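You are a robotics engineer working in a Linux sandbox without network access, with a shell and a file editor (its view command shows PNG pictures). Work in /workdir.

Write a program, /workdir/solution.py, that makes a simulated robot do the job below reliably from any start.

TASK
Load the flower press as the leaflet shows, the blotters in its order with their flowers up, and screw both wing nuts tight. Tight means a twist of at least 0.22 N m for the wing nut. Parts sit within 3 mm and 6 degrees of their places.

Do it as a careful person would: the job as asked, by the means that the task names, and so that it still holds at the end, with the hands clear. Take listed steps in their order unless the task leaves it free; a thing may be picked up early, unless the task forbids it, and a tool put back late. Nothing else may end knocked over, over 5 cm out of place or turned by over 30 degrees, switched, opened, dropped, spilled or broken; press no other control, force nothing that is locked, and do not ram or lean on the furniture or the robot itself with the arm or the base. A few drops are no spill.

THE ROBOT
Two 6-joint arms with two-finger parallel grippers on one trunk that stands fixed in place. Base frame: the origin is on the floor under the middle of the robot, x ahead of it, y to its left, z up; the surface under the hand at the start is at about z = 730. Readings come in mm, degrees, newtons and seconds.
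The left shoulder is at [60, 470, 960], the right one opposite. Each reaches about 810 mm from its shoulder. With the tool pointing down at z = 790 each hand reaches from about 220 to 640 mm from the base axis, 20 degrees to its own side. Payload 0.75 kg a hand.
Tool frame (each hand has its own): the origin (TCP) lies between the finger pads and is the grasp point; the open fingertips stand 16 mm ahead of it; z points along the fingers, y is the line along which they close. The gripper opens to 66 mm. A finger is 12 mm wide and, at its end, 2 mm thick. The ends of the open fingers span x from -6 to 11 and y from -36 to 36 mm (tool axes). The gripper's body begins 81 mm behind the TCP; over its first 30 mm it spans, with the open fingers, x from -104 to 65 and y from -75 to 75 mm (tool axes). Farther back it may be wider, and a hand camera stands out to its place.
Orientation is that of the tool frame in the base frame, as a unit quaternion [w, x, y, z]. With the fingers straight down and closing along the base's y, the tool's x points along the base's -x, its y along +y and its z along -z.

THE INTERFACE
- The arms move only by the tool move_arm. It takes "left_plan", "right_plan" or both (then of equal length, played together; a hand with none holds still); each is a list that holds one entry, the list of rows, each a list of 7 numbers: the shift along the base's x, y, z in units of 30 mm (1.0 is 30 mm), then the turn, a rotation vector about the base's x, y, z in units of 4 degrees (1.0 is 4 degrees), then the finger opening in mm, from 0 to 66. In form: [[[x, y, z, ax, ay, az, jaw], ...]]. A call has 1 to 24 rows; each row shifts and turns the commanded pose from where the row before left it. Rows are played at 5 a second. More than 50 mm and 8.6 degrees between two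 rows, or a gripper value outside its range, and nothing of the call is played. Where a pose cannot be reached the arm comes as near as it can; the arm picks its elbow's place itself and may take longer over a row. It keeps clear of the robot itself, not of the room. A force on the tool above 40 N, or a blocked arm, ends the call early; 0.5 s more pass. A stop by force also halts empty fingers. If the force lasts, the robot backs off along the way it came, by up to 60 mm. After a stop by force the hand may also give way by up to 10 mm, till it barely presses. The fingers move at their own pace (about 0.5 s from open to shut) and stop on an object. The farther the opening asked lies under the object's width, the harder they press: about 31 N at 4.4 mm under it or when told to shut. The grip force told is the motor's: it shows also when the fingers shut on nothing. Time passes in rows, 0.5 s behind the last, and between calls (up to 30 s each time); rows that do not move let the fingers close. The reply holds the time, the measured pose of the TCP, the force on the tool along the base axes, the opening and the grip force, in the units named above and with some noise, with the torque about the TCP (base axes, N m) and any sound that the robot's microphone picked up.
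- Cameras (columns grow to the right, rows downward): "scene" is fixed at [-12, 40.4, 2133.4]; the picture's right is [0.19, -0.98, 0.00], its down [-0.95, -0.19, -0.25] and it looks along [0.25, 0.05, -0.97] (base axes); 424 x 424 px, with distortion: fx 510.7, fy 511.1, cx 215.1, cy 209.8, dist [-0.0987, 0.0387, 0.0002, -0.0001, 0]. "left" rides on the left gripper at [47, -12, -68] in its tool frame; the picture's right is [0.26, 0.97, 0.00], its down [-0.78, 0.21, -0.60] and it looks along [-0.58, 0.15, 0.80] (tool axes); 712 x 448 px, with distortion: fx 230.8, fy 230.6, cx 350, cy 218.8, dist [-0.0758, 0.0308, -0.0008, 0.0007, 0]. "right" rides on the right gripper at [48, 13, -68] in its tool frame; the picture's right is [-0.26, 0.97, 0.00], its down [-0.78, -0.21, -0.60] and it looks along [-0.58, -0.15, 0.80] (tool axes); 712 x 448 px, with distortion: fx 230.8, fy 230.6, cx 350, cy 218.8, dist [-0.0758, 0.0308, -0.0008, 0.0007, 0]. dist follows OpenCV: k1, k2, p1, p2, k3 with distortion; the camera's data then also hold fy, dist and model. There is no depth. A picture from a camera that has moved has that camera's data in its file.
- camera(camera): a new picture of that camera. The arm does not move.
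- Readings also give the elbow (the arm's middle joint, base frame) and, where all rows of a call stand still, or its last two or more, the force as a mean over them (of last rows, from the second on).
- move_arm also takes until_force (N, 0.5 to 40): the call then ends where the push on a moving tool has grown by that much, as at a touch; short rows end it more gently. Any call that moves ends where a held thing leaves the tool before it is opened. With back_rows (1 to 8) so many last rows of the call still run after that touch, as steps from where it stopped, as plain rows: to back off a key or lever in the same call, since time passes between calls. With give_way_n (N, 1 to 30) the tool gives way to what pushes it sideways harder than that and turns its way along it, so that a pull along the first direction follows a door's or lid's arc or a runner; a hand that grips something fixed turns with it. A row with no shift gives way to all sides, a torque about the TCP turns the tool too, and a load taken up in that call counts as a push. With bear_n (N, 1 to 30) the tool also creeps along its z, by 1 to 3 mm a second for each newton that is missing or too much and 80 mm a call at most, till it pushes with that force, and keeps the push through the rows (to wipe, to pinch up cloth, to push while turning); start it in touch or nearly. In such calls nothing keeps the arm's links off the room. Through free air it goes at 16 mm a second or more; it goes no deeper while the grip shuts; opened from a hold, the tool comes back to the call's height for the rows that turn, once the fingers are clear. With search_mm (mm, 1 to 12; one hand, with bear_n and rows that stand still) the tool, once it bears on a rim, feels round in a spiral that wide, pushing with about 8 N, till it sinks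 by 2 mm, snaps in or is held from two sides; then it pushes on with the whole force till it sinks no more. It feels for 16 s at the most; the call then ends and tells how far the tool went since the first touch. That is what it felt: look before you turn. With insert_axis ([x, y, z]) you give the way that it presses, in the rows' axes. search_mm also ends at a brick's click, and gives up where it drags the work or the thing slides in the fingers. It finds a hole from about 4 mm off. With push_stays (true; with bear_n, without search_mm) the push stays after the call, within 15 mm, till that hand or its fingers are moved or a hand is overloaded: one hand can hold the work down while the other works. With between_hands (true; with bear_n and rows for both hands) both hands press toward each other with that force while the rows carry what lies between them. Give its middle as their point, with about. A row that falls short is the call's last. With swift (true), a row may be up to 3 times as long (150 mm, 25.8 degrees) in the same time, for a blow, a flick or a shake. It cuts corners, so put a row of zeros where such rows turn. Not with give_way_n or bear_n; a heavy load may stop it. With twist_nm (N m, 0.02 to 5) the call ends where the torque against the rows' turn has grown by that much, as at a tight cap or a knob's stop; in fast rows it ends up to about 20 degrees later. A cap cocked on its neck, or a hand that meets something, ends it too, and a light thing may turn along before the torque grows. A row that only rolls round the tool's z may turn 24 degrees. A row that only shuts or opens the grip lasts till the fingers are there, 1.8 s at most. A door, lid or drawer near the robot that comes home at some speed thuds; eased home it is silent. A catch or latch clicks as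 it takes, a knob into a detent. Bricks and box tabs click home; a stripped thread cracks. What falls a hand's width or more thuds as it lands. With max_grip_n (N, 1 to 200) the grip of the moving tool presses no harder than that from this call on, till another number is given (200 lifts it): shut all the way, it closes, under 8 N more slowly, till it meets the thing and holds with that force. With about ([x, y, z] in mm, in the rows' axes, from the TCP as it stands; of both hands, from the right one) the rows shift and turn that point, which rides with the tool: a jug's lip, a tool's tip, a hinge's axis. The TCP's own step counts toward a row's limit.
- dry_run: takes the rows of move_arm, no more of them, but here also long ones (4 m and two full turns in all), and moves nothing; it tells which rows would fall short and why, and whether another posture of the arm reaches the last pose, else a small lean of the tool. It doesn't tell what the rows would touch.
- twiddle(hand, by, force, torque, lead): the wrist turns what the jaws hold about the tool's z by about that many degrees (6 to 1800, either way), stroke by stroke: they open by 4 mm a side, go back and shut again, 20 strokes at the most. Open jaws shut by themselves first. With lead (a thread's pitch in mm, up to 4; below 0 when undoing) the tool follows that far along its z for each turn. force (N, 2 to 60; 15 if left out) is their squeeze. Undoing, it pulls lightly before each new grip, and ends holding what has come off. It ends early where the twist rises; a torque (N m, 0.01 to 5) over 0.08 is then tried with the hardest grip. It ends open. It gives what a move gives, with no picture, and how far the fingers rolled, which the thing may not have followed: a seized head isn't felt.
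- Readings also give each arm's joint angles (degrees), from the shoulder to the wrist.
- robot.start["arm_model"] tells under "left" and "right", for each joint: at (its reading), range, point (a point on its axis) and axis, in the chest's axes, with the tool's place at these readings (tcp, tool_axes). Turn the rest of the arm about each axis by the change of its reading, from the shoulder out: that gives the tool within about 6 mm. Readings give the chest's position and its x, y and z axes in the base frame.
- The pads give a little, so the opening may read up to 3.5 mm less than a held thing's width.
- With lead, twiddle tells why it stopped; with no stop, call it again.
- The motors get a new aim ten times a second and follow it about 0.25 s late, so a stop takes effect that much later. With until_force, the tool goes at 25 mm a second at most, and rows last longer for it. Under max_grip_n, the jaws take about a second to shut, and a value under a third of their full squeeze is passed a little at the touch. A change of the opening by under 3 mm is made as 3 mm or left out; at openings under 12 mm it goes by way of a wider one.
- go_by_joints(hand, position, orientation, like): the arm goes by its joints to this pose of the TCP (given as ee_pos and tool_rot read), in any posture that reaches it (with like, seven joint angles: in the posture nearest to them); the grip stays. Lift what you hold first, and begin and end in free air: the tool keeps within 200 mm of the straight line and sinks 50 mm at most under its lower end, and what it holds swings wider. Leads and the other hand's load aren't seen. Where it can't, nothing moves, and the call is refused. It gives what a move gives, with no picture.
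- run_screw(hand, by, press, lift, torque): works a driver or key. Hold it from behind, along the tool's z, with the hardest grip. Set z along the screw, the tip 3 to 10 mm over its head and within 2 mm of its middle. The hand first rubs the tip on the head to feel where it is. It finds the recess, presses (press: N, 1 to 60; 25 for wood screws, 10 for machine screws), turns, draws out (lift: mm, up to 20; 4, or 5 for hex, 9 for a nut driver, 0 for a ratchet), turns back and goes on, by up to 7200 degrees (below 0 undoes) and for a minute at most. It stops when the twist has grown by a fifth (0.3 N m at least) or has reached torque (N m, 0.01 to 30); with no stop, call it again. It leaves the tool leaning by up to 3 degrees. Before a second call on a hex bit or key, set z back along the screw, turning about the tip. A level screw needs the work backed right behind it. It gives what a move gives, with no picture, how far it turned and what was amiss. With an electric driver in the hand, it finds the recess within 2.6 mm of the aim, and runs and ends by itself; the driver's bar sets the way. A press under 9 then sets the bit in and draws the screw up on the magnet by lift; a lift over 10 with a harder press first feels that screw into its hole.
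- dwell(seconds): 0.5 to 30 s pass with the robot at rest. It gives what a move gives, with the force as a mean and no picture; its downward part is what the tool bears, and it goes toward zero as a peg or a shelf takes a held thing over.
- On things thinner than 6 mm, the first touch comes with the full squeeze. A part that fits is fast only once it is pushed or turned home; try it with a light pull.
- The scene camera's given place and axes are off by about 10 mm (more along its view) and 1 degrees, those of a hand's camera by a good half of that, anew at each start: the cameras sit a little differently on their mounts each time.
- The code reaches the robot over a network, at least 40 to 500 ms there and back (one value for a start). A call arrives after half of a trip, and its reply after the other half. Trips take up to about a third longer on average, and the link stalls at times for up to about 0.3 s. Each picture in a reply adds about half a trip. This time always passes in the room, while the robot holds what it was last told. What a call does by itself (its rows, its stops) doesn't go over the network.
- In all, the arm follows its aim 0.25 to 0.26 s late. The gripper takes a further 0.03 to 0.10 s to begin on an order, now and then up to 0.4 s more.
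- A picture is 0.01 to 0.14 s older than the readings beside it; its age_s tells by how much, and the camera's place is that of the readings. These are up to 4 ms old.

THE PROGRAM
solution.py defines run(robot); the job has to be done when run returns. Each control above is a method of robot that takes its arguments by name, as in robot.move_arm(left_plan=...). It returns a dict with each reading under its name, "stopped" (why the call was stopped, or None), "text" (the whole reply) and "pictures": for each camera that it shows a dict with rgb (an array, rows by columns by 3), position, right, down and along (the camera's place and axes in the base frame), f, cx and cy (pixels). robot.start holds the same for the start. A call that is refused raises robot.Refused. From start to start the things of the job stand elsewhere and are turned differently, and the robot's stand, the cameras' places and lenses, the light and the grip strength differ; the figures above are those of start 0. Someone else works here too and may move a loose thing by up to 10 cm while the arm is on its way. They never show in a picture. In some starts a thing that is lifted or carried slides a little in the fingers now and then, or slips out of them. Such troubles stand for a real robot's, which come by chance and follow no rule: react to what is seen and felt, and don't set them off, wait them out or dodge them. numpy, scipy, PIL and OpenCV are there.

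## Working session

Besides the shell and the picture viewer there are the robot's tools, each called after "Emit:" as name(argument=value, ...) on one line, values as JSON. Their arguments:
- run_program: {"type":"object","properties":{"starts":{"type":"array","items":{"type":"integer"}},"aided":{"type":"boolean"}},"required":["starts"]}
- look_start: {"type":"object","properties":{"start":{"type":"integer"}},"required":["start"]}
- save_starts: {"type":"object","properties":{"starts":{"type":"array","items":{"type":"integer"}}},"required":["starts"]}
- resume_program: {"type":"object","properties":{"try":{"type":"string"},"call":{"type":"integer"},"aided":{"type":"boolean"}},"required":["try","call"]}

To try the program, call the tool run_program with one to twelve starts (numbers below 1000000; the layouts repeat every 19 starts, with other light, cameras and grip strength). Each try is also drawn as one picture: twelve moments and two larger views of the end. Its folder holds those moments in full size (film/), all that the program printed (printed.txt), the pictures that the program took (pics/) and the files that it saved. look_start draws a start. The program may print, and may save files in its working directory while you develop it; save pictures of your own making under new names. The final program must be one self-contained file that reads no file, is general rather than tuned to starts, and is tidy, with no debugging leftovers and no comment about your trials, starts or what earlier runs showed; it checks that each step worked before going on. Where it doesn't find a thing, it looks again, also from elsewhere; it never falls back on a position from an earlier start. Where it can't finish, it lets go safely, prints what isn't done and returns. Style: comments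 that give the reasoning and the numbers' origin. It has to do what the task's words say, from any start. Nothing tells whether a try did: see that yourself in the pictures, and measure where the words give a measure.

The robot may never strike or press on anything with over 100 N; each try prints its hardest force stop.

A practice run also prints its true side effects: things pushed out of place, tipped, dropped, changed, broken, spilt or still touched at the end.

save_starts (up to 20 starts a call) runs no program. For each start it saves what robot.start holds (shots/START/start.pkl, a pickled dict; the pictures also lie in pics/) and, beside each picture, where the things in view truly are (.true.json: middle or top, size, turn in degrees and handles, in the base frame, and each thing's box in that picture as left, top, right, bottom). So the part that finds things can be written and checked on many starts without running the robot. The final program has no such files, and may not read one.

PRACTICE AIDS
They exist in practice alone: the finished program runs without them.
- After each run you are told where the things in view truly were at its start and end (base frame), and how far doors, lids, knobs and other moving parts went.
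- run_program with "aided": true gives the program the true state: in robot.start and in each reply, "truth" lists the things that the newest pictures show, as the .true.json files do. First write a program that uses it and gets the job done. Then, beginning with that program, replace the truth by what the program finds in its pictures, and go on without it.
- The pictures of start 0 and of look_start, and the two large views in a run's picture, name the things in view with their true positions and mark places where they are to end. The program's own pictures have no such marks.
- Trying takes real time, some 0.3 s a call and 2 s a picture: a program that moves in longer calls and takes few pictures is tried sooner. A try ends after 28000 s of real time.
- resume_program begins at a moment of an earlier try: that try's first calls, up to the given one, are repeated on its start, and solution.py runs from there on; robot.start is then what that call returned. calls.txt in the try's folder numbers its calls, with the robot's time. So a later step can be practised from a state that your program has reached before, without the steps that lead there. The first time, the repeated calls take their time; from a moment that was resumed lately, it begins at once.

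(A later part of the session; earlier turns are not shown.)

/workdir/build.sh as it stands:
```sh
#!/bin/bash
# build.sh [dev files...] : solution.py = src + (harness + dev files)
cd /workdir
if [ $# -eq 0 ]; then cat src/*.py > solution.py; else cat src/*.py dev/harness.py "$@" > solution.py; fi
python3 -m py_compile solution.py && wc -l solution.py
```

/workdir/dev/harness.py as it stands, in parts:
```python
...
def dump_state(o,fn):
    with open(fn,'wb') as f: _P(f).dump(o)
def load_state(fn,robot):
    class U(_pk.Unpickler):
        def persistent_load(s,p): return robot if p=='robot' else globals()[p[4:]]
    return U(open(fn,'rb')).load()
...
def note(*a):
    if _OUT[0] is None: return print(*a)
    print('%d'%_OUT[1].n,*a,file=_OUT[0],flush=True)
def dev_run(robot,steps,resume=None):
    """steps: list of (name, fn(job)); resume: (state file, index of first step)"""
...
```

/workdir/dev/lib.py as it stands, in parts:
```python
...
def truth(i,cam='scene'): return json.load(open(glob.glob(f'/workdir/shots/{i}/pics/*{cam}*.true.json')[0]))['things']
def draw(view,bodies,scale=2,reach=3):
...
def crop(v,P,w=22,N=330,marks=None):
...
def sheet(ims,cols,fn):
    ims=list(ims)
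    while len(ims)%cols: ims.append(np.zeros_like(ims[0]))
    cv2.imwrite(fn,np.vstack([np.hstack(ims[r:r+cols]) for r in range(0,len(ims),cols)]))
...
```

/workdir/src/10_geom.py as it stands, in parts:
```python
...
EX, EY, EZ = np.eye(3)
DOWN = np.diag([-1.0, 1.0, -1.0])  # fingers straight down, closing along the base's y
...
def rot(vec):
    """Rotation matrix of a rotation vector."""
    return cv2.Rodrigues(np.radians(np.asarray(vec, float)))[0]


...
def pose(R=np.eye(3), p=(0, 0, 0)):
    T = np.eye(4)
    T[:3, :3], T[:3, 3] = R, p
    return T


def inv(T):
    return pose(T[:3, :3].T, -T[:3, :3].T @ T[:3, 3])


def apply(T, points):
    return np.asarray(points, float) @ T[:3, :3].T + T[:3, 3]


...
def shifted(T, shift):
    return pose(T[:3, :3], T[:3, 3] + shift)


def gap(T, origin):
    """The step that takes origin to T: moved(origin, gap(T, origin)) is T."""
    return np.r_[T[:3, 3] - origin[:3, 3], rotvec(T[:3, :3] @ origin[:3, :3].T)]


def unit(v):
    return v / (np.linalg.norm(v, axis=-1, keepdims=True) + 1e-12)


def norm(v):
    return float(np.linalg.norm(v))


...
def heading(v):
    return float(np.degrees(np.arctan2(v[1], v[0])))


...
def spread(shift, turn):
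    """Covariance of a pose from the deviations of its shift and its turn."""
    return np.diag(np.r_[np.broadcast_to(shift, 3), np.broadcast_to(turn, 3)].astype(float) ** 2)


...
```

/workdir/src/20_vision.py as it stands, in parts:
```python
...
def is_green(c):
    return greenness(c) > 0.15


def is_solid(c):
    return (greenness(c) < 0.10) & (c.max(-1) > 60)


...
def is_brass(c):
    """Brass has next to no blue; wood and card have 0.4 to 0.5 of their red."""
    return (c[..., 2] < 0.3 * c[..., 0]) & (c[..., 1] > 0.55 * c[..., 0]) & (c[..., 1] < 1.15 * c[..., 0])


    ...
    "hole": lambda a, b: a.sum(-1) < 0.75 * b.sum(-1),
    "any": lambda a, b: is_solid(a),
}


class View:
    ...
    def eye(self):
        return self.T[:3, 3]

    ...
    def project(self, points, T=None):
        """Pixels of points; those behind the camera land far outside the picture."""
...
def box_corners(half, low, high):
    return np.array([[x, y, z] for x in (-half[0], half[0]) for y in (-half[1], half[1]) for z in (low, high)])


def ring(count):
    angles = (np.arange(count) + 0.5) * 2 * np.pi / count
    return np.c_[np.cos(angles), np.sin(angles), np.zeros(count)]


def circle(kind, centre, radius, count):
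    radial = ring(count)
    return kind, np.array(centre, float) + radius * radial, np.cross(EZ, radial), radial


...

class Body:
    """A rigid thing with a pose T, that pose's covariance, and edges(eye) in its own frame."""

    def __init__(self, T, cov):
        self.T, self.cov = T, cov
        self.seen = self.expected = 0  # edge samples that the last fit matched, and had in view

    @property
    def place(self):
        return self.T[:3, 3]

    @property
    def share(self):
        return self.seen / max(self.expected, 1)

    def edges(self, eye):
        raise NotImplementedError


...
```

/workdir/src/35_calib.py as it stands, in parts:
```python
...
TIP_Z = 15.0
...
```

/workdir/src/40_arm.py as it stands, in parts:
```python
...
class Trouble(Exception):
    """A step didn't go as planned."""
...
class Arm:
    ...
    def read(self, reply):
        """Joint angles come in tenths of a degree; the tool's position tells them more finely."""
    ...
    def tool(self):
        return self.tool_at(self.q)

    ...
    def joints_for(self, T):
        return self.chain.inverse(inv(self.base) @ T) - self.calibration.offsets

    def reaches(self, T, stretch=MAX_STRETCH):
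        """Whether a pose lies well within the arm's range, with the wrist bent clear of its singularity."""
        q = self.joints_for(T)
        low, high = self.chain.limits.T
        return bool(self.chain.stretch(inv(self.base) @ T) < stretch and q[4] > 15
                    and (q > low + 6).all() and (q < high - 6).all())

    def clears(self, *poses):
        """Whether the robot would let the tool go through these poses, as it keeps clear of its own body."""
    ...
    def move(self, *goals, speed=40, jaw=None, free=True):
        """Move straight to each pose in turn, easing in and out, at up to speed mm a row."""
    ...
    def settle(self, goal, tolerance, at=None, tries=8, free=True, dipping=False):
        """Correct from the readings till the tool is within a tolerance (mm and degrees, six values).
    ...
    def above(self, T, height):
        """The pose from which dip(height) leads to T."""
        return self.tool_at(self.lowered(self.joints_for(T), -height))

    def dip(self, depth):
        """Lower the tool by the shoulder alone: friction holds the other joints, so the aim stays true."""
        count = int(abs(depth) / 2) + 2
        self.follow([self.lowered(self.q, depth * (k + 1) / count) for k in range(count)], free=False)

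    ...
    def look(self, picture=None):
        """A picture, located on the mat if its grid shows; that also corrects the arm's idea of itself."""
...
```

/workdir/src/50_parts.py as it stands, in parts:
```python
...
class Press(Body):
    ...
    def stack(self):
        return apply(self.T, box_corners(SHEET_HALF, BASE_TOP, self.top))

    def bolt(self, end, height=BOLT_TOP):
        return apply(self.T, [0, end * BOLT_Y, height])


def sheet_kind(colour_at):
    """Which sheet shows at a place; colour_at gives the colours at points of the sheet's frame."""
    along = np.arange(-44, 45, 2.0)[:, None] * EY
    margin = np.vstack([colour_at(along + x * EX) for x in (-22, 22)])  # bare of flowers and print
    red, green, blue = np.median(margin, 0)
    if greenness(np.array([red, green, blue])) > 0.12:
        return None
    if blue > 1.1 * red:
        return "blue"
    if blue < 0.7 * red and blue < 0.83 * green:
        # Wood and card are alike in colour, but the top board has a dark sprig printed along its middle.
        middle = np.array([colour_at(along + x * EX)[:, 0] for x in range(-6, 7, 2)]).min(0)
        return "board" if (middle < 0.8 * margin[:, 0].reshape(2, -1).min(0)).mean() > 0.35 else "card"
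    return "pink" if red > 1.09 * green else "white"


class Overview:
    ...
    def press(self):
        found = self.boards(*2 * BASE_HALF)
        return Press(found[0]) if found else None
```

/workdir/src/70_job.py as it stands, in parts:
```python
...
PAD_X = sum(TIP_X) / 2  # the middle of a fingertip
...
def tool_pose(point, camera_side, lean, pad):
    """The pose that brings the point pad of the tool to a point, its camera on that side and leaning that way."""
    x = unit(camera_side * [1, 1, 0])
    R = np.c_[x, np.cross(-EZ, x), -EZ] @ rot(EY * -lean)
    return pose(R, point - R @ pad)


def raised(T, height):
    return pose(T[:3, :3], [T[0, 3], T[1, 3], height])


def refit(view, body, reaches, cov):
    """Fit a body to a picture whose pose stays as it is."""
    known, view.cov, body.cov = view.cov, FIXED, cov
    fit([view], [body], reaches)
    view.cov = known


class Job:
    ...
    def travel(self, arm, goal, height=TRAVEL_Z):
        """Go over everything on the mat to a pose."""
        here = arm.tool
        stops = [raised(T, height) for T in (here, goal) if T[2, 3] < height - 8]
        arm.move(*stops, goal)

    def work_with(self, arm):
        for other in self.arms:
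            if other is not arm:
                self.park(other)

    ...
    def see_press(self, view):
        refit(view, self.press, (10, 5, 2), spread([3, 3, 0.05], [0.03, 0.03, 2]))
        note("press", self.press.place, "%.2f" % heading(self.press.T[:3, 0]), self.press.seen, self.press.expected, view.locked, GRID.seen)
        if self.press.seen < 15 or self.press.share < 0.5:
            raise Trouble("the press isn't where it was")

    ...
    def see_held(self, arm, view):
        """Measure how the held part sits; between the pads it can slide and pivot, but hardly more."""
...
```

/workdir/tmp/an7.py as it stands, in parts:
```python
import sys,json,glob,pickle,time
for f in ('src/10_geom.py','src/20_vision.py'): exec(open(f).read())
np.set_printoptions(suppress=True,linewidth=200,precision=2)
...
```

```bash
cd /workdir; cat runs/014_start1/out.txt; cat > tmp/t22.py <<'E'
exec(open('/workdir/dev/lib.py').read())
for i in range(19):
    th=truth(i);mat=[t for t in th if 'craft' in t['name']][0]['centre']
    print(i,mat[:2],[(t['centre'],t['yaw'],t['tilt']) for t in th if 'nut' in t['name']])
V=load_state('runs/013_start1/views.pkl',None)
ims=[]
for n,y,v in V:
    P=np.array({'n0':(-153,30,7),'w0':(-105,115,10)}[n],float);ims.append(crop(v,P,28,440))
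sheet(ims,3,'tmp/a.png')
E
python3 tmp/t22.py
```

```text
y 0 z 745 ['r4:the arm woul', 'r4:the arm woul', 'r4:the arm woul', 'r4:joint 6 at i', 'r3:joint 6 at i', 'r4:the arm woul', 'r4:the arm woul']
y 0 z 800 ['r4:the arm woul', 'r4:the arm woul', 'r4:the arm woul', 'r4:joint 6 at i', 'r3:joint 6 at i', 'r4:the arm woul', 'r4:the arm woul']
y 0 z 870 ['r4:the arm woul', 'r4:the arm woul', 'r4:the arm woul', 'r4:joint 6 at i', 'r3:joint 6 at i', 'r4:the arm woul', 'r4:the arm woul']
y 60 z 745 ['244', '242', '254', 'r4:joint 6 at i', 'r3:joint 6 at i', '242', '254']
y 60 z 800 ['196', '230', '233', 'r4:joint 6 at i', 'r3:joint 6 at i', '230', '233']
y 60 z 870 ['free', 'free', 'free', 'r4:joint 6 at i', 'r3:joint 6 at i', 'free', 'free']
y 150 z 745 ['243', '244', '254', 'r4:joint 6 at i', 'r3:joint 6 at i', '244', '254']
y 150 z 800 ['196', '230', '233', 'r4:joint 6 at i', 'r3:joint 6 at i', '230', '233']
y 150 z 870 ['free', 'free', 'free', 'r4:joint 6 at i', 'r3:joint 6 at i', 'free', 'free']
y 250 z 745 ['243', '243', '255', 'r6:joint 6 at i', 'r3:joint 6 at i', '243', '254']
y 250 z 800 ['196', '229', '233', 'r6:joint 6 at i', 'r3:joint 6 at i', '230', '232']
y 250 z 870 ['free', 'free', 'free', 'r6:joint 6 at i', 'r3:joint 6 at i', 'free', 'free']
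y 350 z 745 ['243', '244', '254', '256', 'r3:joint 6 at i', '244', '254']
y 350 z 800 ['196', '230', '233', '230', 'r3:joint 6 at i', '230', '233']
y 350 z 870 ['155', '163', '115', 'r6:joint 6 at i', 'r3:joint 6 at i', '119', 'free']
lean 15 z 745 ['216', '225', '225', 'r4:joint 6 at i', 'r3:joint 6 at i', '225', '225']
lean 15 z 800 ['193', '219', '222', 'r4:joint 6 at i', 'r3:joint 6 at i', '219', '222']
lean 30 z 745 ['184', '211', '216', 'r4:joint 6 at i', 'r3:joint 6 at i', '211', '216']
lean 30 z 800 ['196', '214', '217', 'r4:joint 6 at i', 'r3:joint 6 at i', '214', '217']
lean 45 z 745 ['179', '208', '212', 'r4:joint 6 at i', 'r3:joint 6 at i', '208', '212']
lean 45 z 800 ['197', '212', '216', 'r4:joint 6 at i', 'r3:joint 6 at i', '212', '216']
lean -15 z 745 ['264', '265', '276', 'r3:joint 6 at i', 'r3:joint 6 at i', '266', '276']
lean -15 z 800 ['205', '248', '247', 'r3:joint 6 at i', 'r3:joint 6 at i', '248', '247']
0 [380.0, 80.0] [([323.0, 68.0, 746.0], -44.0, 90), ([389.0, 223.0, 746.0], -169.0, 90)]
1 [380.0, 30.0] [([229.0, 60.0, 746.0], 161.0, 90), ([472.0, 39.0, 746.0], 166.0, 90)]
2 [430.0, 30.0] [([567.0, 18.0, 746.0], 57.0, 90), ([578.0, -62.0, 746.0], -165.0, 90)]
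3 [430.0, 30.0] [([561.0, 152.0, 746.0], 23.0, 90), ([466.0, -104.0, 746.0], -32.0, 90)]
4 [430.0, 30.0] [([429.0, -115.0, 746.0], -53.0, 90), ([542.0, 168.0, 746.0], 110.0, 90)]
5 [430.0, 30.0] [([563.0, -25.0, 746.0], -77.0, 90), ([592.0, -107.0, 746.0], 38.0, 90)]
6 [430.0, 30.0] [([251.0, 331.0, 737.0], 103.0, 87), ([358.0, 9.0, 746.0], 137.0, 90)]
7 [430.0, 30.0] [([256.0, 14.0, 738.0], 119.0, 80), ([385.0, 188.0, 746.0], 66.0, 90)]
8 [430.0, 30.0] [([287.0, 60.0, 746.0], 142.0, 90), ([538.0, -7.0, 746.0], -18.0, 90)]
9 [430.0, 30.0] [([470.0, -129.0, 746.0], 147.0, 90), ([472.0, 193.0, 746.0], 8.0, 90)]
10 [380.0, 30.0] [([213.0, 96.0, 746.0], 148.0, 90)]
11 [480.0, 80.0] [([621.0, 50.0, 746.0], 21.0, 90), ([584.0, 190.0, 746.0], -43.0, 90)]
12 [430.0, 30.0] [([366.0, -103.0, 746.0], 70.0, 90), ([598.0, 12.0, 746.0], 91.0, 90)]
13 [430.0, 30.0] [([554.0, 105.0, 746.0], 88.0, 90), ([255.0, 113.0, 740.0], 90.0, 74)]
14 [430.0, 30.0] [([556.0, 163.0, 746.0], 132.0, 90), ([251.0, 212.0, 737.0], 94.0, 87)]
15 [480.0, 80.0] [([421.0, 160.0, 746.0], 132.0, 90), ([600.0, 234.0, 746.0], 75.0, 90)]
16 [380.0, 30.0] [([287.0, 24.0, 746.0], -134.0, 90), ([334.0, 78.0, 746.0], -61.0, 90)]
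17 [430.0, 130.0] [([488.0, -3.0, 746.0], 175.0, 90), ([361.0, 157.0, 746.0], 36.0, 90)]
18 [380.0, 130.0] [([204.0, 192.0, 738.0], 64.0, 83), ([511.0, 252.0, 746.0], 130.0, 90)]
```

View /workdir/tmp/a.png

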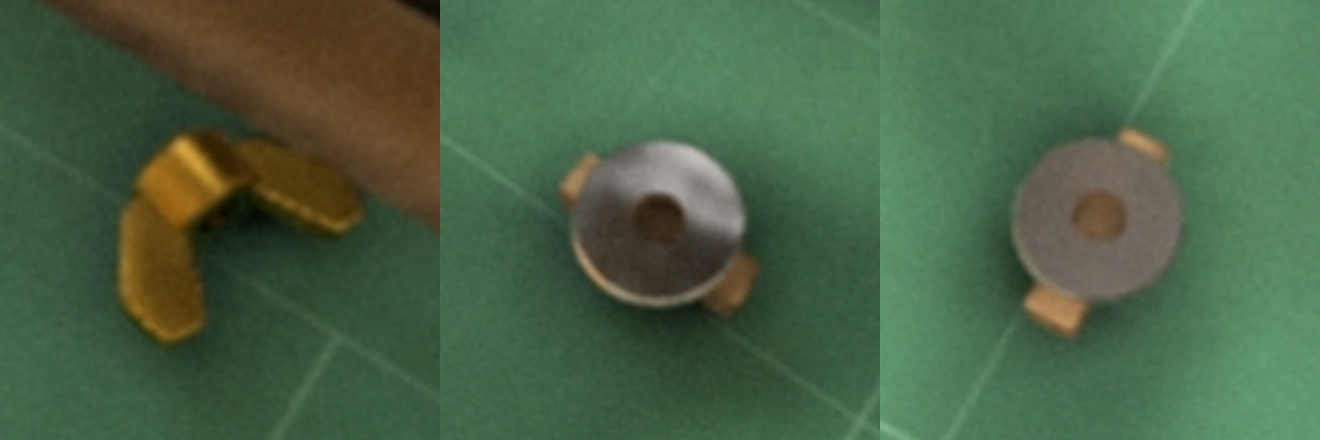

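```bash
cd /workdir; cat > tmp/t23.py <<'E'
exec(open('/workdir/dev/lib.py').read())
V=load_state('runs/013_start1/views.pkl',None)
v=V[0][2];print(v.eye)
T=pose(rot(EZ*(161-180)),[-153,30,7])
N=800;g=(np.arange(N)+.5)/N*50-25
W=apply(T,np.stack(np.broadcast_arrays(g[None,:],-g[:,None],0.),-1))
im=cv2.remap(np.clip(v.rgb[:,:,::-1]*1.5,0,255).astype(np.uint8),v.project(W).astype(np.float32),None,cv2.INTER_CUBIC)
for k in range(0,51,5):
    for j in range(0,51,5): cv2.circle(im,(k*16,j*16),1 if (k,j)!=(25,25) else 4,(255,255,255),-1)
print(apply(inv(T),v.eye))
a=cv2.imread('runs/011_start17/pics/'+sorted(f for f in os.listdir('runs/011_start17/pics') if f.endswith('png'))[4])
b=cv2.resize(cv2.imread('runs/011_start17/pics/000_scene.png')[:352,:],(712,591))[:352]
cv2.imwrite('tmp/a.png',np.hstack([im,np.vstack([a,b])]))
E
python3 tmp/t23.py
```

```text
[-118.9    51.92  120.54]
[ 25.11  31.83 113.54]
```

View /workdir/tmp/a.png

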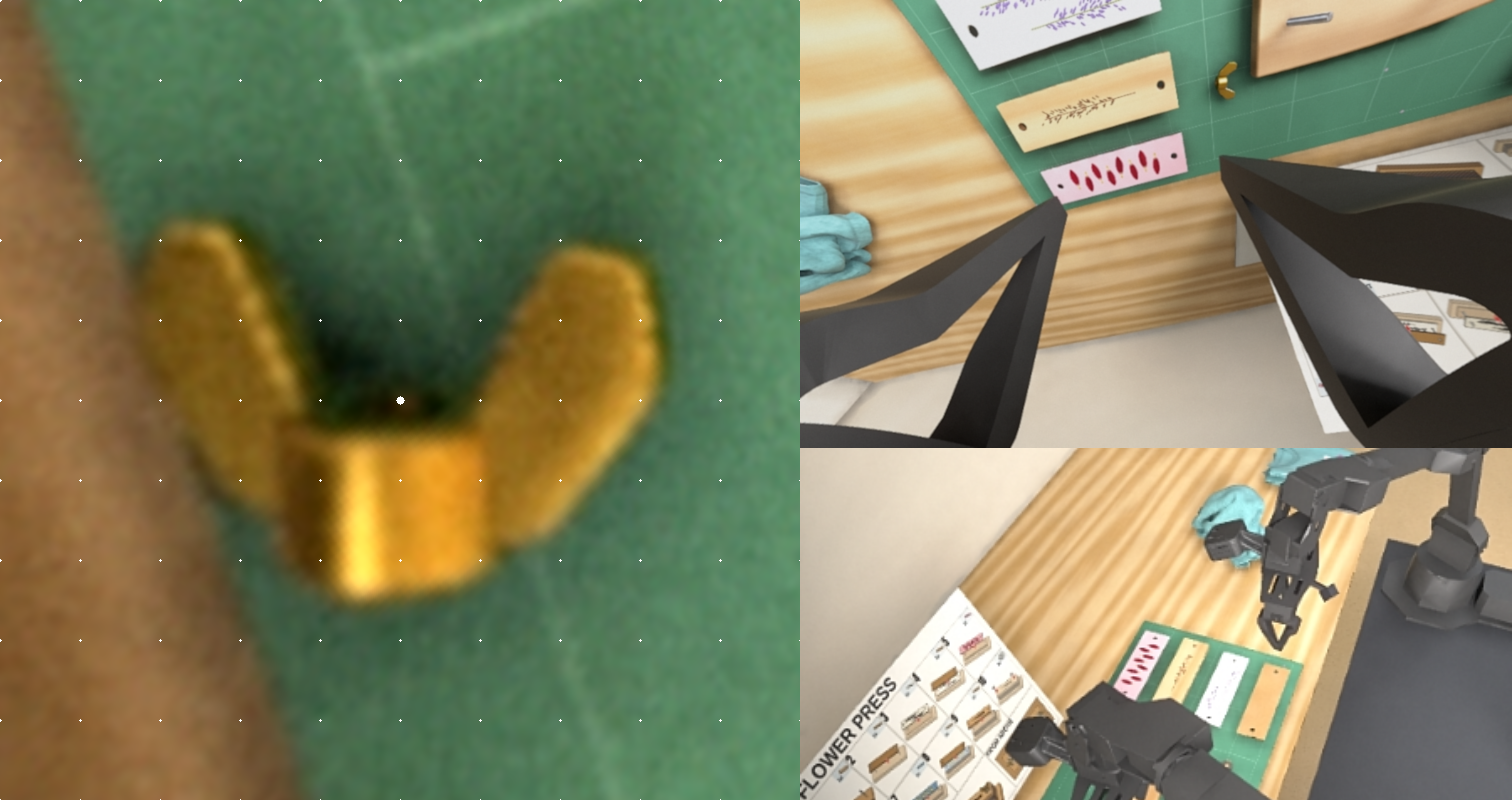

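```bash
cd /workdir; cat > dev/exp8.py <<'E'
def shape(j):
    L,R=j.arms;views=[]
    j.work_with(L)
    for y,d,lean in ((0,0,45),(100,0,55),(0,90,60)):
        T=tool_pose(np.array([-120.,y+100,260]),-EX,lean,np.zeros(3))
        if d: T=pose(T[:3,:3]@rot(EZ*70),T[:3,3])
        if L.reaches(T) and L.clears(T):
            j.travel(L,T);views.append(('leaf',L.look(),None))
        else: note('skip',y,d,lean,L.joints_for(T))
    T=tool_pose(np.array([-60.,-190,230]),-EY,65,np.zeros(3));note(R.reaches(T),R.joints_for(T))
    j.travel(L,pose(DOWN,[-60,120,170]));j.travel(R,T)
    for yaw in (0,90,45):
        L.move(pose(rot(EZ*yaw)@DOWN,[-60,120,170]));L.look();v=R.look();views.append(('grip',v,L.tool));note(v.locked)
    dump_state(views,'views.pkl')
def run(robot):
    steps=[None]*9+[('close',shape)]
    dev_run(robot,steps,'/workdir/runs/011_start1/s08_board.pkl')
E
./build.sh dev/exp8.py
```

```text
1248 solution.py
```

Emit:
resume_program(try="011_start1", call=300)

```text
start 1: the program ran to its end; ended at 475 s after 21 calls; force stops 0; side effects: none; picture: runs/015_start1/film.png
truly, at the start (base frame, mm): corrugated card middle [256.0, 310.0, 751.0], turned -90.0 degrees; white blotter middle [339.0, -250.0, 751.0], turned -90.0 degrees; corrugated card middle [422.0, 310.0, 751.0], turned -90.0 degrees; pink blotter middle [504.0, -250.0, 751.0], turned -90.0 degrees; corrugated card middle [256.0, -250.0, 751.0], turned -90.0 degrees; blue blotter middle [339.0, 310.0, 751.0], turned -90.0 degrees; corrugated card middle [505.0, 310.0, 751.0], turned -90.0 degrees; press top board middle [422.0, -250.0, 755.0], turned -90.0 degrees; washer middle [275.0, 145.0, 748.0], turned -90.0 degrees; washer middle [275.0, -85.0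, 748.0], turned -90.0 degrees; wing nut middle [229.0, 60.0, 746.0], turned 161.0 degrees; wing nut middle [472.0, 39.0, 746.0], turned 166.0 degrees; press base middle [400.0, 30.0, 774.0], turned -90.0 degrees; green craft board middle [380.0, 30.0, 739.0], turned -90.0 degrees; flower press leaflet middle [701.0, -51.0, 863.0], turned -94.0 degrees
truly, at the end (base frame, mm): corrugated card middle [400.0, 30.0, 759.0], turned -88.0 degrees; white blotter middle [398.0, 28.0, 763.0], turned -88.0 degrees; corrugated card middle [398.0, 31.0, 766.0], turned -88.0 degrees; pink blotter middle [398.0, 29.0, 770.0], turned -88.0 degrees; corrugated card middle [399.0, 29.0, 781.0], turned -88.0 degrees; blue blotter middle [399.0, 30.0, 777.0], turned -88.0 degrees; corrugated card middle [399.0, 30.0, 773.0], turned -88.0 degrees; press top board middle [400.0, 29.0, 789.0], turned -88.0 degrees; washer middle [275.0, 145.0, 748.0], turned -90.0 degrees; washer middle [275.0, -85.0, 748.0], turned -90.0 degrees; wing nut middle [227.0, 60.0, 746.0], turned 161.0 degrees; wing nut middle [470.0, 40.0, 746.0], turned 165.0 degrees; press base middle [399.0, 30.0, 774.0], turned -88.0 degrees; green craft board middle [380.0, 30.0, 739.0], turned -90.0 degrees; flower press leaflet middle [701.0, -51.0, 863.0], turned -94.0 degrees
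done
```

```bash
cd /workdir; cat runs/015_start1/out.txt | cut -c1-300; cat > tmp/t24.py <<'E'
exec(open('/workdir/dev/lib.py').read())
V=load_state('runs/015_start1/views.pkl',None)
ims=[]
for n,v,T in V:
    ims.append(draw(v,[],1))
sheet(ims,2,'tmp/a.png')
E
python3 tmp/t24.py
```

```text
300 ===== close t=0
310 True [  26.87    1.24  131.62   87.35   52.53 -124.56]
315 True
318 True
321 True
321 saved after close
```

View /workdir/tmp/a.png

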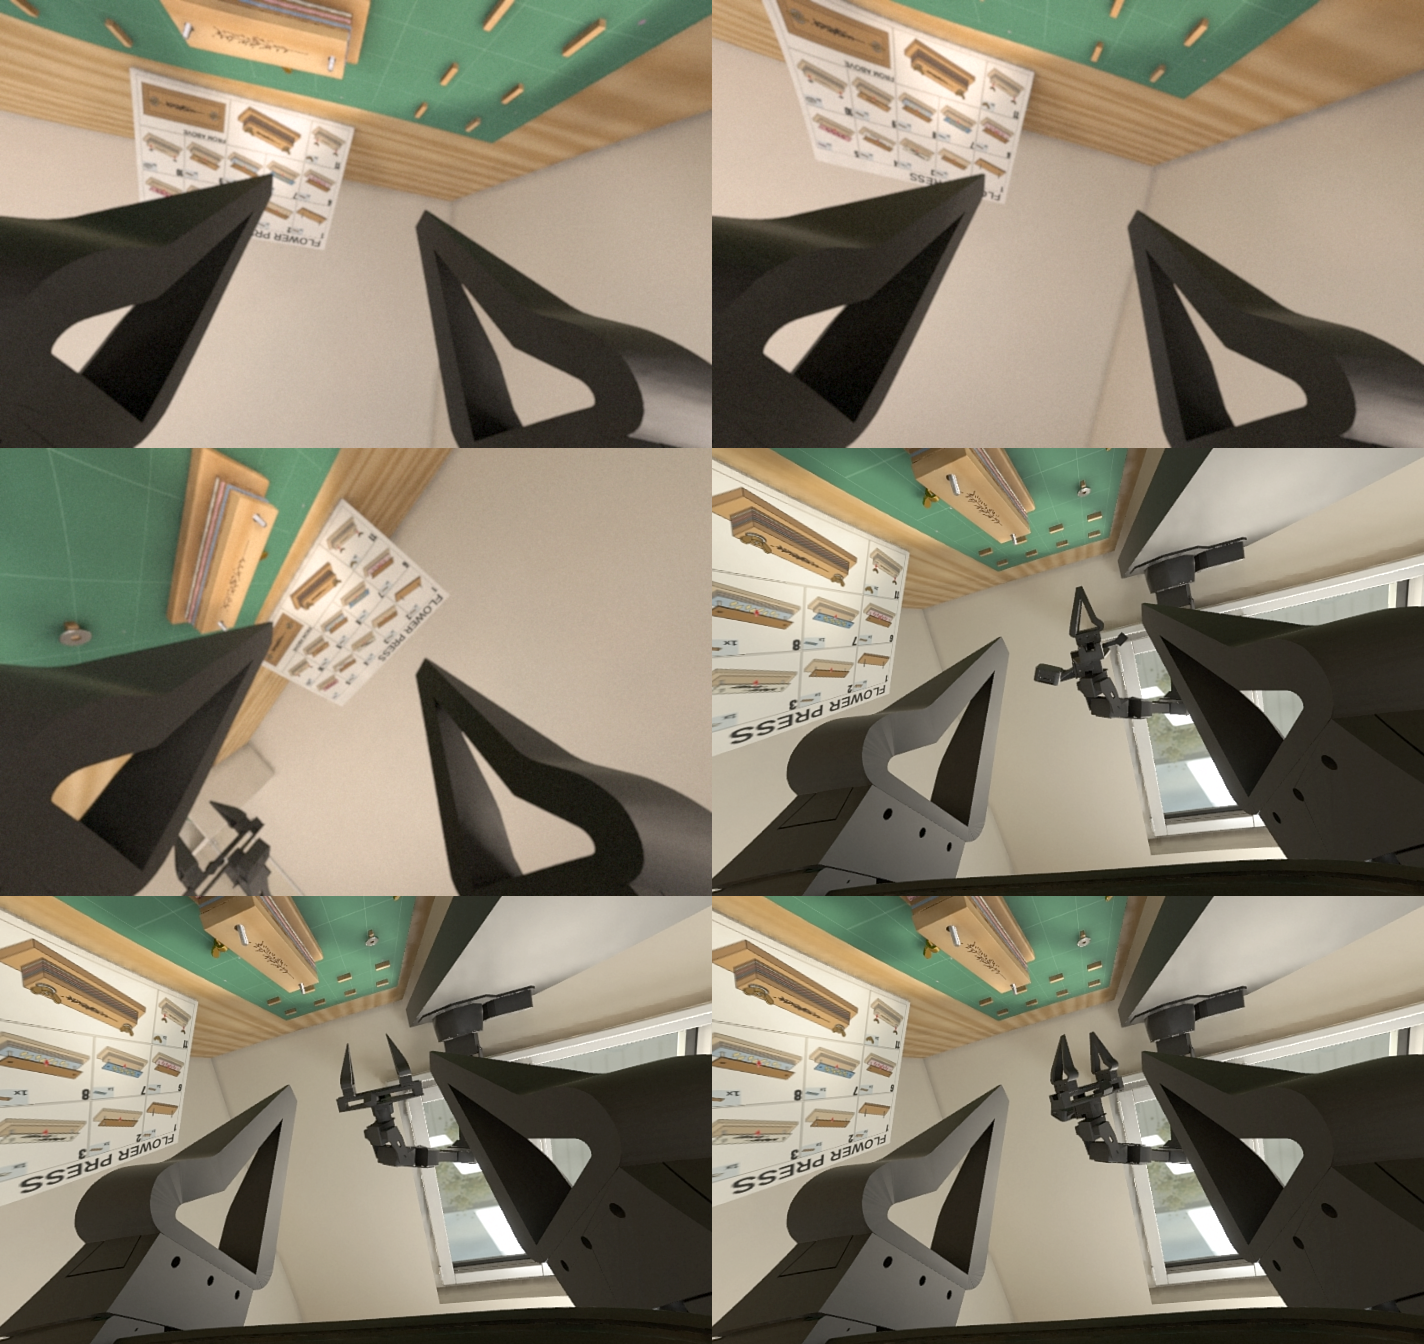

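```bash
cd /workdir; cat > tmp/t25.py <<'E'
exec(open('/workdir/dev/lib.py').read())
V=load_state('runs/015_start1/views.pkl',None)
ims=[]
for (n,v,T),ax in zip(V[3:5],(0,1)):
    N=780;g=(np.arange(N)+.5)/3
    P=np.zeros((N,N,3));P[...,ax]=g[None,:]-130;P[...,2]=g[:,None]-230
    im=cv2.remap((255*np.clip(v.rgb[:,:,::-1]/255,0,1)**.6).astype(np.uint8),v.project(apply(T,P)).astype(np.float32),None,cv2.INTER_CUBIC)
    for x in range(-120,121,20):
        for z in range(-220,21,20): cv2.circle(im,((x+130)*3,(z+230)*3),4 if x==z==0 else 1,(0,0,255),-1)
    ims.append(im);print(apply(inv(T),v.eye))
sheet(ims,2,'tmp/a.png')
E
python3 tmp/t25.py
```

```text
[  11.32 -411.66  -39.25]
[414.38   9.66 -38.17]
```

View /workdir/tmp/a.png

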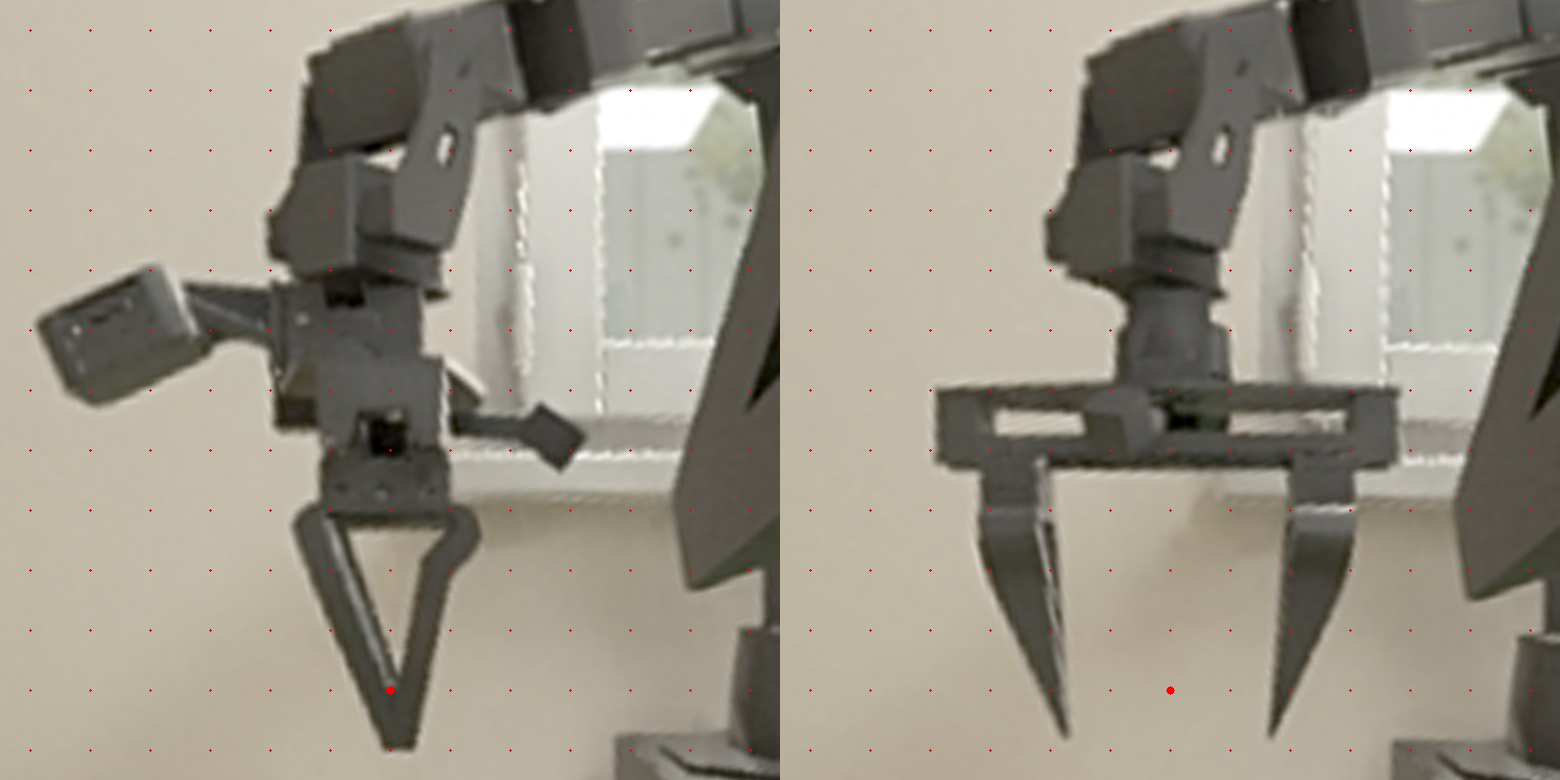

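```bash
cd /workdir
python3 - <<'E'
def sub(fn,a,b):
    s=open(fn).read(); assert a in s,(fn,a); open(fn,'w').write(s.replace(a,b))
sub('src/20_vision.py','''class Body:
''','''def silhouette(kind, solids, eye, step):
    """The outline of convex solids, each given by its corners, without the parts that overlap."""
    sight = unit(np.vstack(solids).mean(0) - eye)
    across = unit(np.cross(sight, np.eye(3)[abs(sight).argmin()]))
    plane, distance = np.c_[across, np.cross(sight, across)], norm(solids[0][0] - eye)

    def flat(points):
        return (distance * (points - eye) @ plane / ((points - eye) @ sight)[:, None]).astype(np.float32)

    hulls = [solid[cv2.convexHull(flat(solid), returnPoints=False)[:, 0]] for solid in solids]
    outlines, edges = [flat(hull) for hull in hulls], []
    for k, hull in enumerate(hulls):
        sides = np.roll(hull, -1, 0) - hull
        lengths = np.linalg.norm(np.roll(outlines[k], -1, 0) - outlines[k], axis=1)
        run = np.arange(step / 2, lengths.sum(), step)
        index = np.searchsorted(np.cumsum(lengths), run)
        points = hull[index] + sides[index] * (1 - (np.cumsum(lengths)[index] - run) / lengths[index])[:, None]
        outward = unit(np.cross(sides[index], points - eye))
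        outward *= np.sign(((points - solids[k].mean(0)) * outward).sum(1))[:, None]
        bare = [all(cv2.pointPolygonTest(outline, tuple(map(float, spot)), True) < -1
                    for j, outline in enumerate(outlines) if j != k) for spot in flat(points)]
        edges.append((kind, points[bare], unit(sides[index])[bare], outward[bare]))
    return edges


def cylinder(radius, low, high, count=32):
    return np.vstack([radius * ring(count) + z * EZ for z in (low, high)])


class Body:
''')
sub('src/20_vision.py','''    "any": lambda a, b: is_solid(a),
''','''    "any": lambda a, b: is_solid(a),
    "metal": lambda a, b: ~is_green(a) & is_green(b),
    "brass": lambda a, b: ~is_green(a) & (is_green(b) | (is_brass(a) & ~is_brass(b))),
''')
sub('src/50_parts.py','''def sheet_kind(colour_at):''','''class Washer(Body):
    """Origin in the middle of its underside."""

    kind = "washer"
    RADIUS, BORE, THICK = 11.0, 3.3, 3.0

    def __init__(self, T):
        super().__init__(T, spread([4, 4, 4], [1, 1, 1]))
        self.solids = [cylinder(self.RADIUS, 0, self.THICK)]

    def edges(self, eye):
        return silhouette("metal", self.solids, eye, 1.5)

    def corners(self):
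        return apply(self.T, cylinder(self.RADIUS, 0, self.THICK, 8))


class Nut(Body):
    """Origin in the middle of the hub's foot, z along the thread towards the wings, y from wing to wing."""

    kind = "wing nut"
    RADIUS, HUB, WING_THICK = 7.0, 9.5, 3.0
    WING = np.array([[6.8, 1.7], [9.8, 2.8], [17.2, 12.7], [17.2, 16.2], [15.0, 20.0], [11.5, 20.3], [10.0, 19.2], [5.2, 9.3]])

    def __init__(self, T):
        super().__init__(T, spread(4, 5))
        self.solids = [cylinder(self.RADIUS, 0, self.HUB)] + [
            np.array([[face * self.WING_THICK / 2, side * y, z] for y, z in self.WING for face in (-1, 1)])
            for side in (-1, 1)]

    def edges(self, eye):
        return silhouette("brass", self.solids, eye, 1.5)

    def corners(self):
        return apply(self.T, box_corners((5, 16), 0, 20))


def lying_nut(place, yaw, roll):
    """A nut on its side, its middle at a place and its wings towards yaw. It rolls on its hub till a wing touches."""
    R = rot(EZ * yaw) @ rot(EX * roll) @ np.array([[0.0, 0, 1], [0, -1, 0], [1, 0, 0]])
    return pose(R, place - 10 * R[:, 2])


def sheet_kind(colour_at):''')
E
cat > tmp/t26.py <<'E'
exec(open('/workdir/dev/lib.py').read())
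V=load_state('runs/013_start1/views.pkl',None)
v=V[0][2];ims=[]
def show(v,b,w=26,N=390):
    P=apply(b.T,np.vstack([e[1] for e in b.edges(apply(inv(b.T),v.eye))]))
    return crop(v,apply(b.T,[0,0,10 if b.kind!='washer' else 0]),w,N,P)
for roll in (-20,0,20):
    n=Nut(lying_nut(np.array([-153,30,7.]),71,roll))
    refit(v,n,(8,4,2,2),spread([4,4,1],[3,3,10]))
    print(roll,n.seen,n.expected,n.place,n.T[2,:3],heading(n.T[:3,2]));ims.append(show(v,n))
for _,_,v in V[1:]:
    w=Washer(pose(np.eye(3),[-105,115,8]));refit(v,w,(8,4,2,2),spread([4,4,3],[1,1,1]));print(w.seen,w.expected,w.place);ims.append(show(v,w))
sheet(ims,3,'tmp/a.png')
E
python3 tmp/t26.py
```

```text
-20 30 62 [-156.15   20.47    8.07] [0.96 0.29 0.05] 71.27279786022585
0 36 64 [-155.21   21.05    7.16] [1.   0.   0.01] 70.92374828298087
20 32 64 [-157.25   21.21    6.48] [ 0.94 -0.35 -0.02] 67.13403433753022
32 46 [-105.07  114.52    6.59]
31 48 [-104.05  114.35    5.49]
```

View /workdir/tmp/a.png

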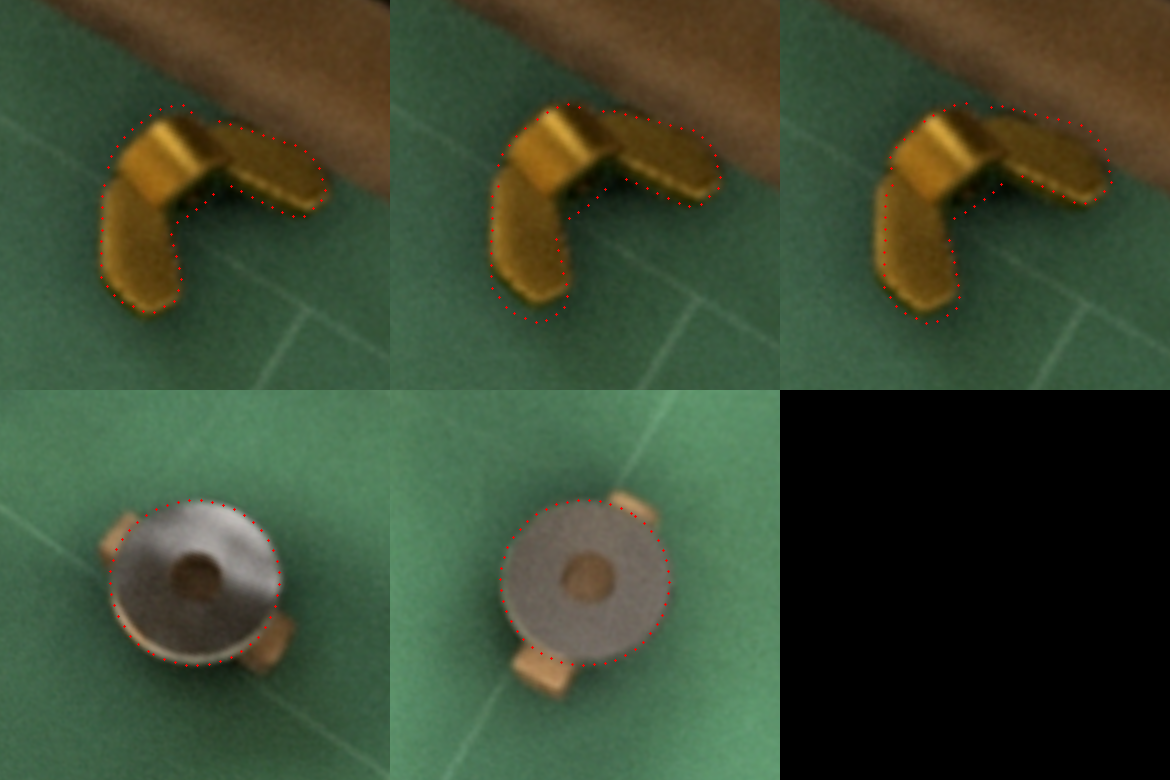

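```bash
cd /workdir; cat > dev/exp9.py <<'E'
VIEWS=[]
def keep(name,arm,v,*bodies):
    import copy
    VIEWS.append((name,v,arm.tool,[copy.deepcopy(b) for b in bodies]));dump_state(VIEWS,'views.pkl')
def pick(j,arm,part,grip,opening,squeeze,cov):
    j.work_with(arm)
    j.travel(arm,shifted(part.T@grip,60*EZ));arm.grip(opening)
    for height,reaches in ((22,(10,6,3,2)),(0,(5,3,2))):
        v=j.look(arm);refit(v,part,reaches,cov);keep('pre',arm,v,part)
        note('part',part.place,part.T[2,:3],part.seen,part.expected,v.locked)
        goal=shifted(part.T@grip,height*EZ);arm.move(goal,speed=20,free=height>0)
        arm.settle(goal,(1.2,1.2,2.5 if height else 1.2,1.5,1.5,2),free=height>0)
    note('at grip',gap(arm.tool,goal));v=j.look(arm);keep('open',arm,v,part)
    arm.grip(0,squeeze);note('opening',arm.opening,arm.reply[arm.hand+'_grip_force'])
    arm.held,part.in_hand=part,inv(arm.tool)@part.T
    v=j.look(arm);keep('shut',arm,v,part)
    arm.move(shifted(arm.tool,85*EZ),speed=25)
    v=j.look(arm)
    try: j.see_held(arm,v)
    except Trouble as e: note(e)
    keep('held',arm,v,part)
def washer(j,end):
    arm=j.arms[0 if end>0 else 1];j.press.top=56
    w=Washer(pose(np.eye(3),[-105,end*115,8]))
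    grip=tool_pose(np.array([0,0,1.5]),end*EY,0,np.array([PAD_X,0,TIP_Z-4]))
    pick(j,arm,w,grip,36,31,spread([4,4,0.3],0.5))
    def tool_for(h):
        return pose(np.eye(3),j.press.bolt(end,h))@inv(w.in_hand)
    def miss():
        w.T=arm.tool@w.in_hand;return w.place-j.press.bolt(end)
    arm.move(shifted(tool_for(90),-45*EX));v=j.look(arm);j.see_held(arm,v);j.see_press(v);keep('beside',arm,v,w,j.press)
    arm.move(tool_for(86),tool_for(77),speed=25);v=j.look(arm);keep('over',arm,v,w,j.press)
    for k in range(6):
        m=arm.settle(arm.above(tool_for(69.3),5),(.45,.45,3,2,2,3),j.press.bolt(end),12,dipping=True);note('hover %.1f'%m,miss())
        v=j.look(arm);keep('hover',arm,v,w,j.press);note('seen',miss())
        arm.dip(miss()[2]+4);note('read',miss());v=j.look(arm);keep('down',arm,v,w,j.press);note('down',miss())
        if miss()[2]>.8:
            arm.dip(miss()[2]+4);note('read',miss());v=j.look(arm);keep('down',arm,v,w,j.press);note('down',miss())
        if miss()[2]<-1.5: break
        arm.dip(-5);j.look(arm)
    else: raise Trouble('no')
    arm.move(tool_for(59.5),speed=6,free=False);v=j.look(arm);keep('bottom',arm,v,w,j.press);note('bottom',miss())
    arm.grip(36);arm.held=None;arm.move(raised(arm.tool,100),speed=25);v=j.look(arm);w.T=pose(np.eye(3),j.press.bolt(end,56));j.see_press(v);keep('after',arm,v,w,j.press)
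def run(robot):
    steps=[None]*9+[('w1',lambda j:washer(j,1)),('w2',lambda j:washer(j,-1))]
    dev_run(robot,steps,'/workdir/runs/011_start1/s08_board.pkl')
E
./build.sh dev/exp9.py
cat >> dev/lib.py <<'E'
def show(v,b,w=26,N=300,at=None,label='',dots=True):
    E=b.edges(apply(inv(b.T),v.eye));P=apply(b.T,np.vstack([e[1] for e in E]))
    im=crop(v,apply(b.T,[0,0,10 if getattr(b,'kind','')=='wing nut' else 0]) if at is None else at,w,N,P if dots else None)
    cv2.putText(im,label,(4,14),0,.5,(255,255,255),1);return im
E
cat > tmp/v.py <<'E'
exec(open('/workdir/dev/lib.py').read())
V=load_state(sys.argv[1]+'/views.pkl',None);a=int(sys.argv[2]);b=int(sys.argv[3]);w=float(sys.argv[4]) if len(sys.argv)>4 else 24
print(len(V))
sheet([show(v,B[0],w,label='%d %s'%(i,n)) for i,(n,v,T,B) in list(enumerate(V))[a:b]],5,'tmp/a.png')
E
```

```text
1351 solution.py
```

Emit:
resume_program(try="011_start1", call=300)

```text
start 1: the program ran to its end; ended at 543 s after 79 calls; force stops 0; side effects: none; picture: runs/016_start1/film.png
truly, at the start (base frame, mm): corrugated card middle [256.0, 310.0, 751.0], turned -90.0 degrees; white blotter middle [339.0, -250.0, 751.0], turned -90.0 degrees; corrugated card middle [422.0, 310.0, 751.0], turned -90.0 degrees; pink blotter middle [504.0, -250.0, 751.0], turned -90.0 degrees; corrugated card middle [256.0, -250.0, 751.0], turned -90.0 degrees; blue blotter middle [339.0, 310.0, 751.0], turned -90.0 degrees; corrugated card middle [505.0, 310.0, 751.0], turned -90.0 degrees; press top board middle [422.0, -250.0, 755.0], turned -90.0 degrees; washer middle [275.0, 145.0, 748.0], turned -90.0 degrees; washer middle [275.0, -85.0, 748.0], turned -90.0 degrees; wing nut middle [229.0, 60.0, 746.0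], turned 161.0 degrees; wing nut middle [472.0, 39.0, 746.0], turned 166.0 degrees; press base middle [400.0, 30.0, 774.0], turned -90.0 degrees; green craft board middle [380.0, 30.0, 739.0], turned -90.0 degrees; flower press leaflet middle [701.0, -51.0, 863.0], turned -94.0 degrees
truly, at the end (base frame, mm): corrugated card middle [400.0, 30.0, 759.0], turned -88.0 degrees; white blotter middle [398.0, 28.0, 763.0], turned -88.0 degrees; corrugated card middle [398.0, 31.0, 766.0], turned -88.0 degrees; pink blotter middle [398.0, 29.0, 770.0], turned -88.0 degrees; corrugated card middle [399.0, 29.0, 781.0], turned -88.0 degrees; blue blotter middle [399.0, 31.0, 777.0], turned -88.0 degrees; corrugated card middle [399.0, 31.0, 773.0], turned -88.0 degrees; press top board middle [400.0, 29.0, 789.0], turned -88.0 degrees; washer middle [397.0, 106.0, 796.0], turned -90.0 degrees; washer middle [402.0, -45.0, 796.0], turned -88.0 degrees; wing nut middle [227.0, 60.0, 746.0], turned 161.0 degrees; wing nut middle [470.0, 40.0, 746.0], turned 165.0 degrees; press base middle [399.0, 30.0, 774.0], turned -88.0 degrees; green craft board middle [380.0, 30.0, 739.0], turned -90.0 degrees; flower press leaflet middle [701.0, -51.0, 863.0], turned -94.0 degrees
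done
```

```bash
cd /workdir; cut -c1-150 runs/016_start1/out.txt; python3 tmp/v.py runs/016_start1 0 25 20
```

```text
300 ===== w1 t=0
304 part [-104.19  114.06    7.99] [ 0. -0.  1.] 28 46 True
307 part [-103.99  113.84    8.04] [-0. -0.  1.] 25 46 True
316 at grip [ 0.5  -0.63  1.45 -0.18 -0.26  0.04]
318 opening 20.8 29.7
321 held [-0.67  1.03  2.12 -3.98  0.2   0.04] 0.88 32 True 252
323 held [ 0.01 -0.01  0.06 -0.03  0.01 -0.02] 0.59 21 True 185
323 press [19.48 -0.07  0.29] 1.79 59 62 True 185
333 hover 0.7 [ 1.23 -1.39  4.52]
334 seen [ 0.93 -1.62  4.72]
335 read [-0.06 -0.07 -1.41]
336 down [-0.3  -0.31 -1.88]
338 bottom [-0.02 -1.04 -8.14]
341 press [19.06 -0.04  0.29] 1.66 42 43 True 199
341 saved after w1
341 ===== w2 t=489
345 part [-104.28 -114.02    7.99] [-0.  0.  1.] 27 47 True
352 part [-104.2  -113.96    7.96] [-0.  0.  1.] 25 47 True
355 at grip [-0.79 -0.02 -0.05 -0.06  0.18 -0.08]
357 opening 20.8 29.0
360 held [ 0.1  -2.03  2.67  3.48  0.07 -0.06] 1.00 31 True 266
362 held [-0.02  0.11 -0.02 -0.27  0.01 -0.01] 0.48 22 True 208
362 press [19.63 -0.24  0.3 ] 1.77 60 62 True 208
371 hover 0.4 [0.95 1.08 4.  ]
372 seen [1.18 0.58 3.93]
373 read [-0.88 -0.5  -2.67]
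374 down [-0.63 -0.97 -2.54]
376 bottom [ 0.24  2.   -6.89]
379 press [19.46 -0.21  0.3 ] 1.80 46 48 True 216
379 saved after w2
22
```

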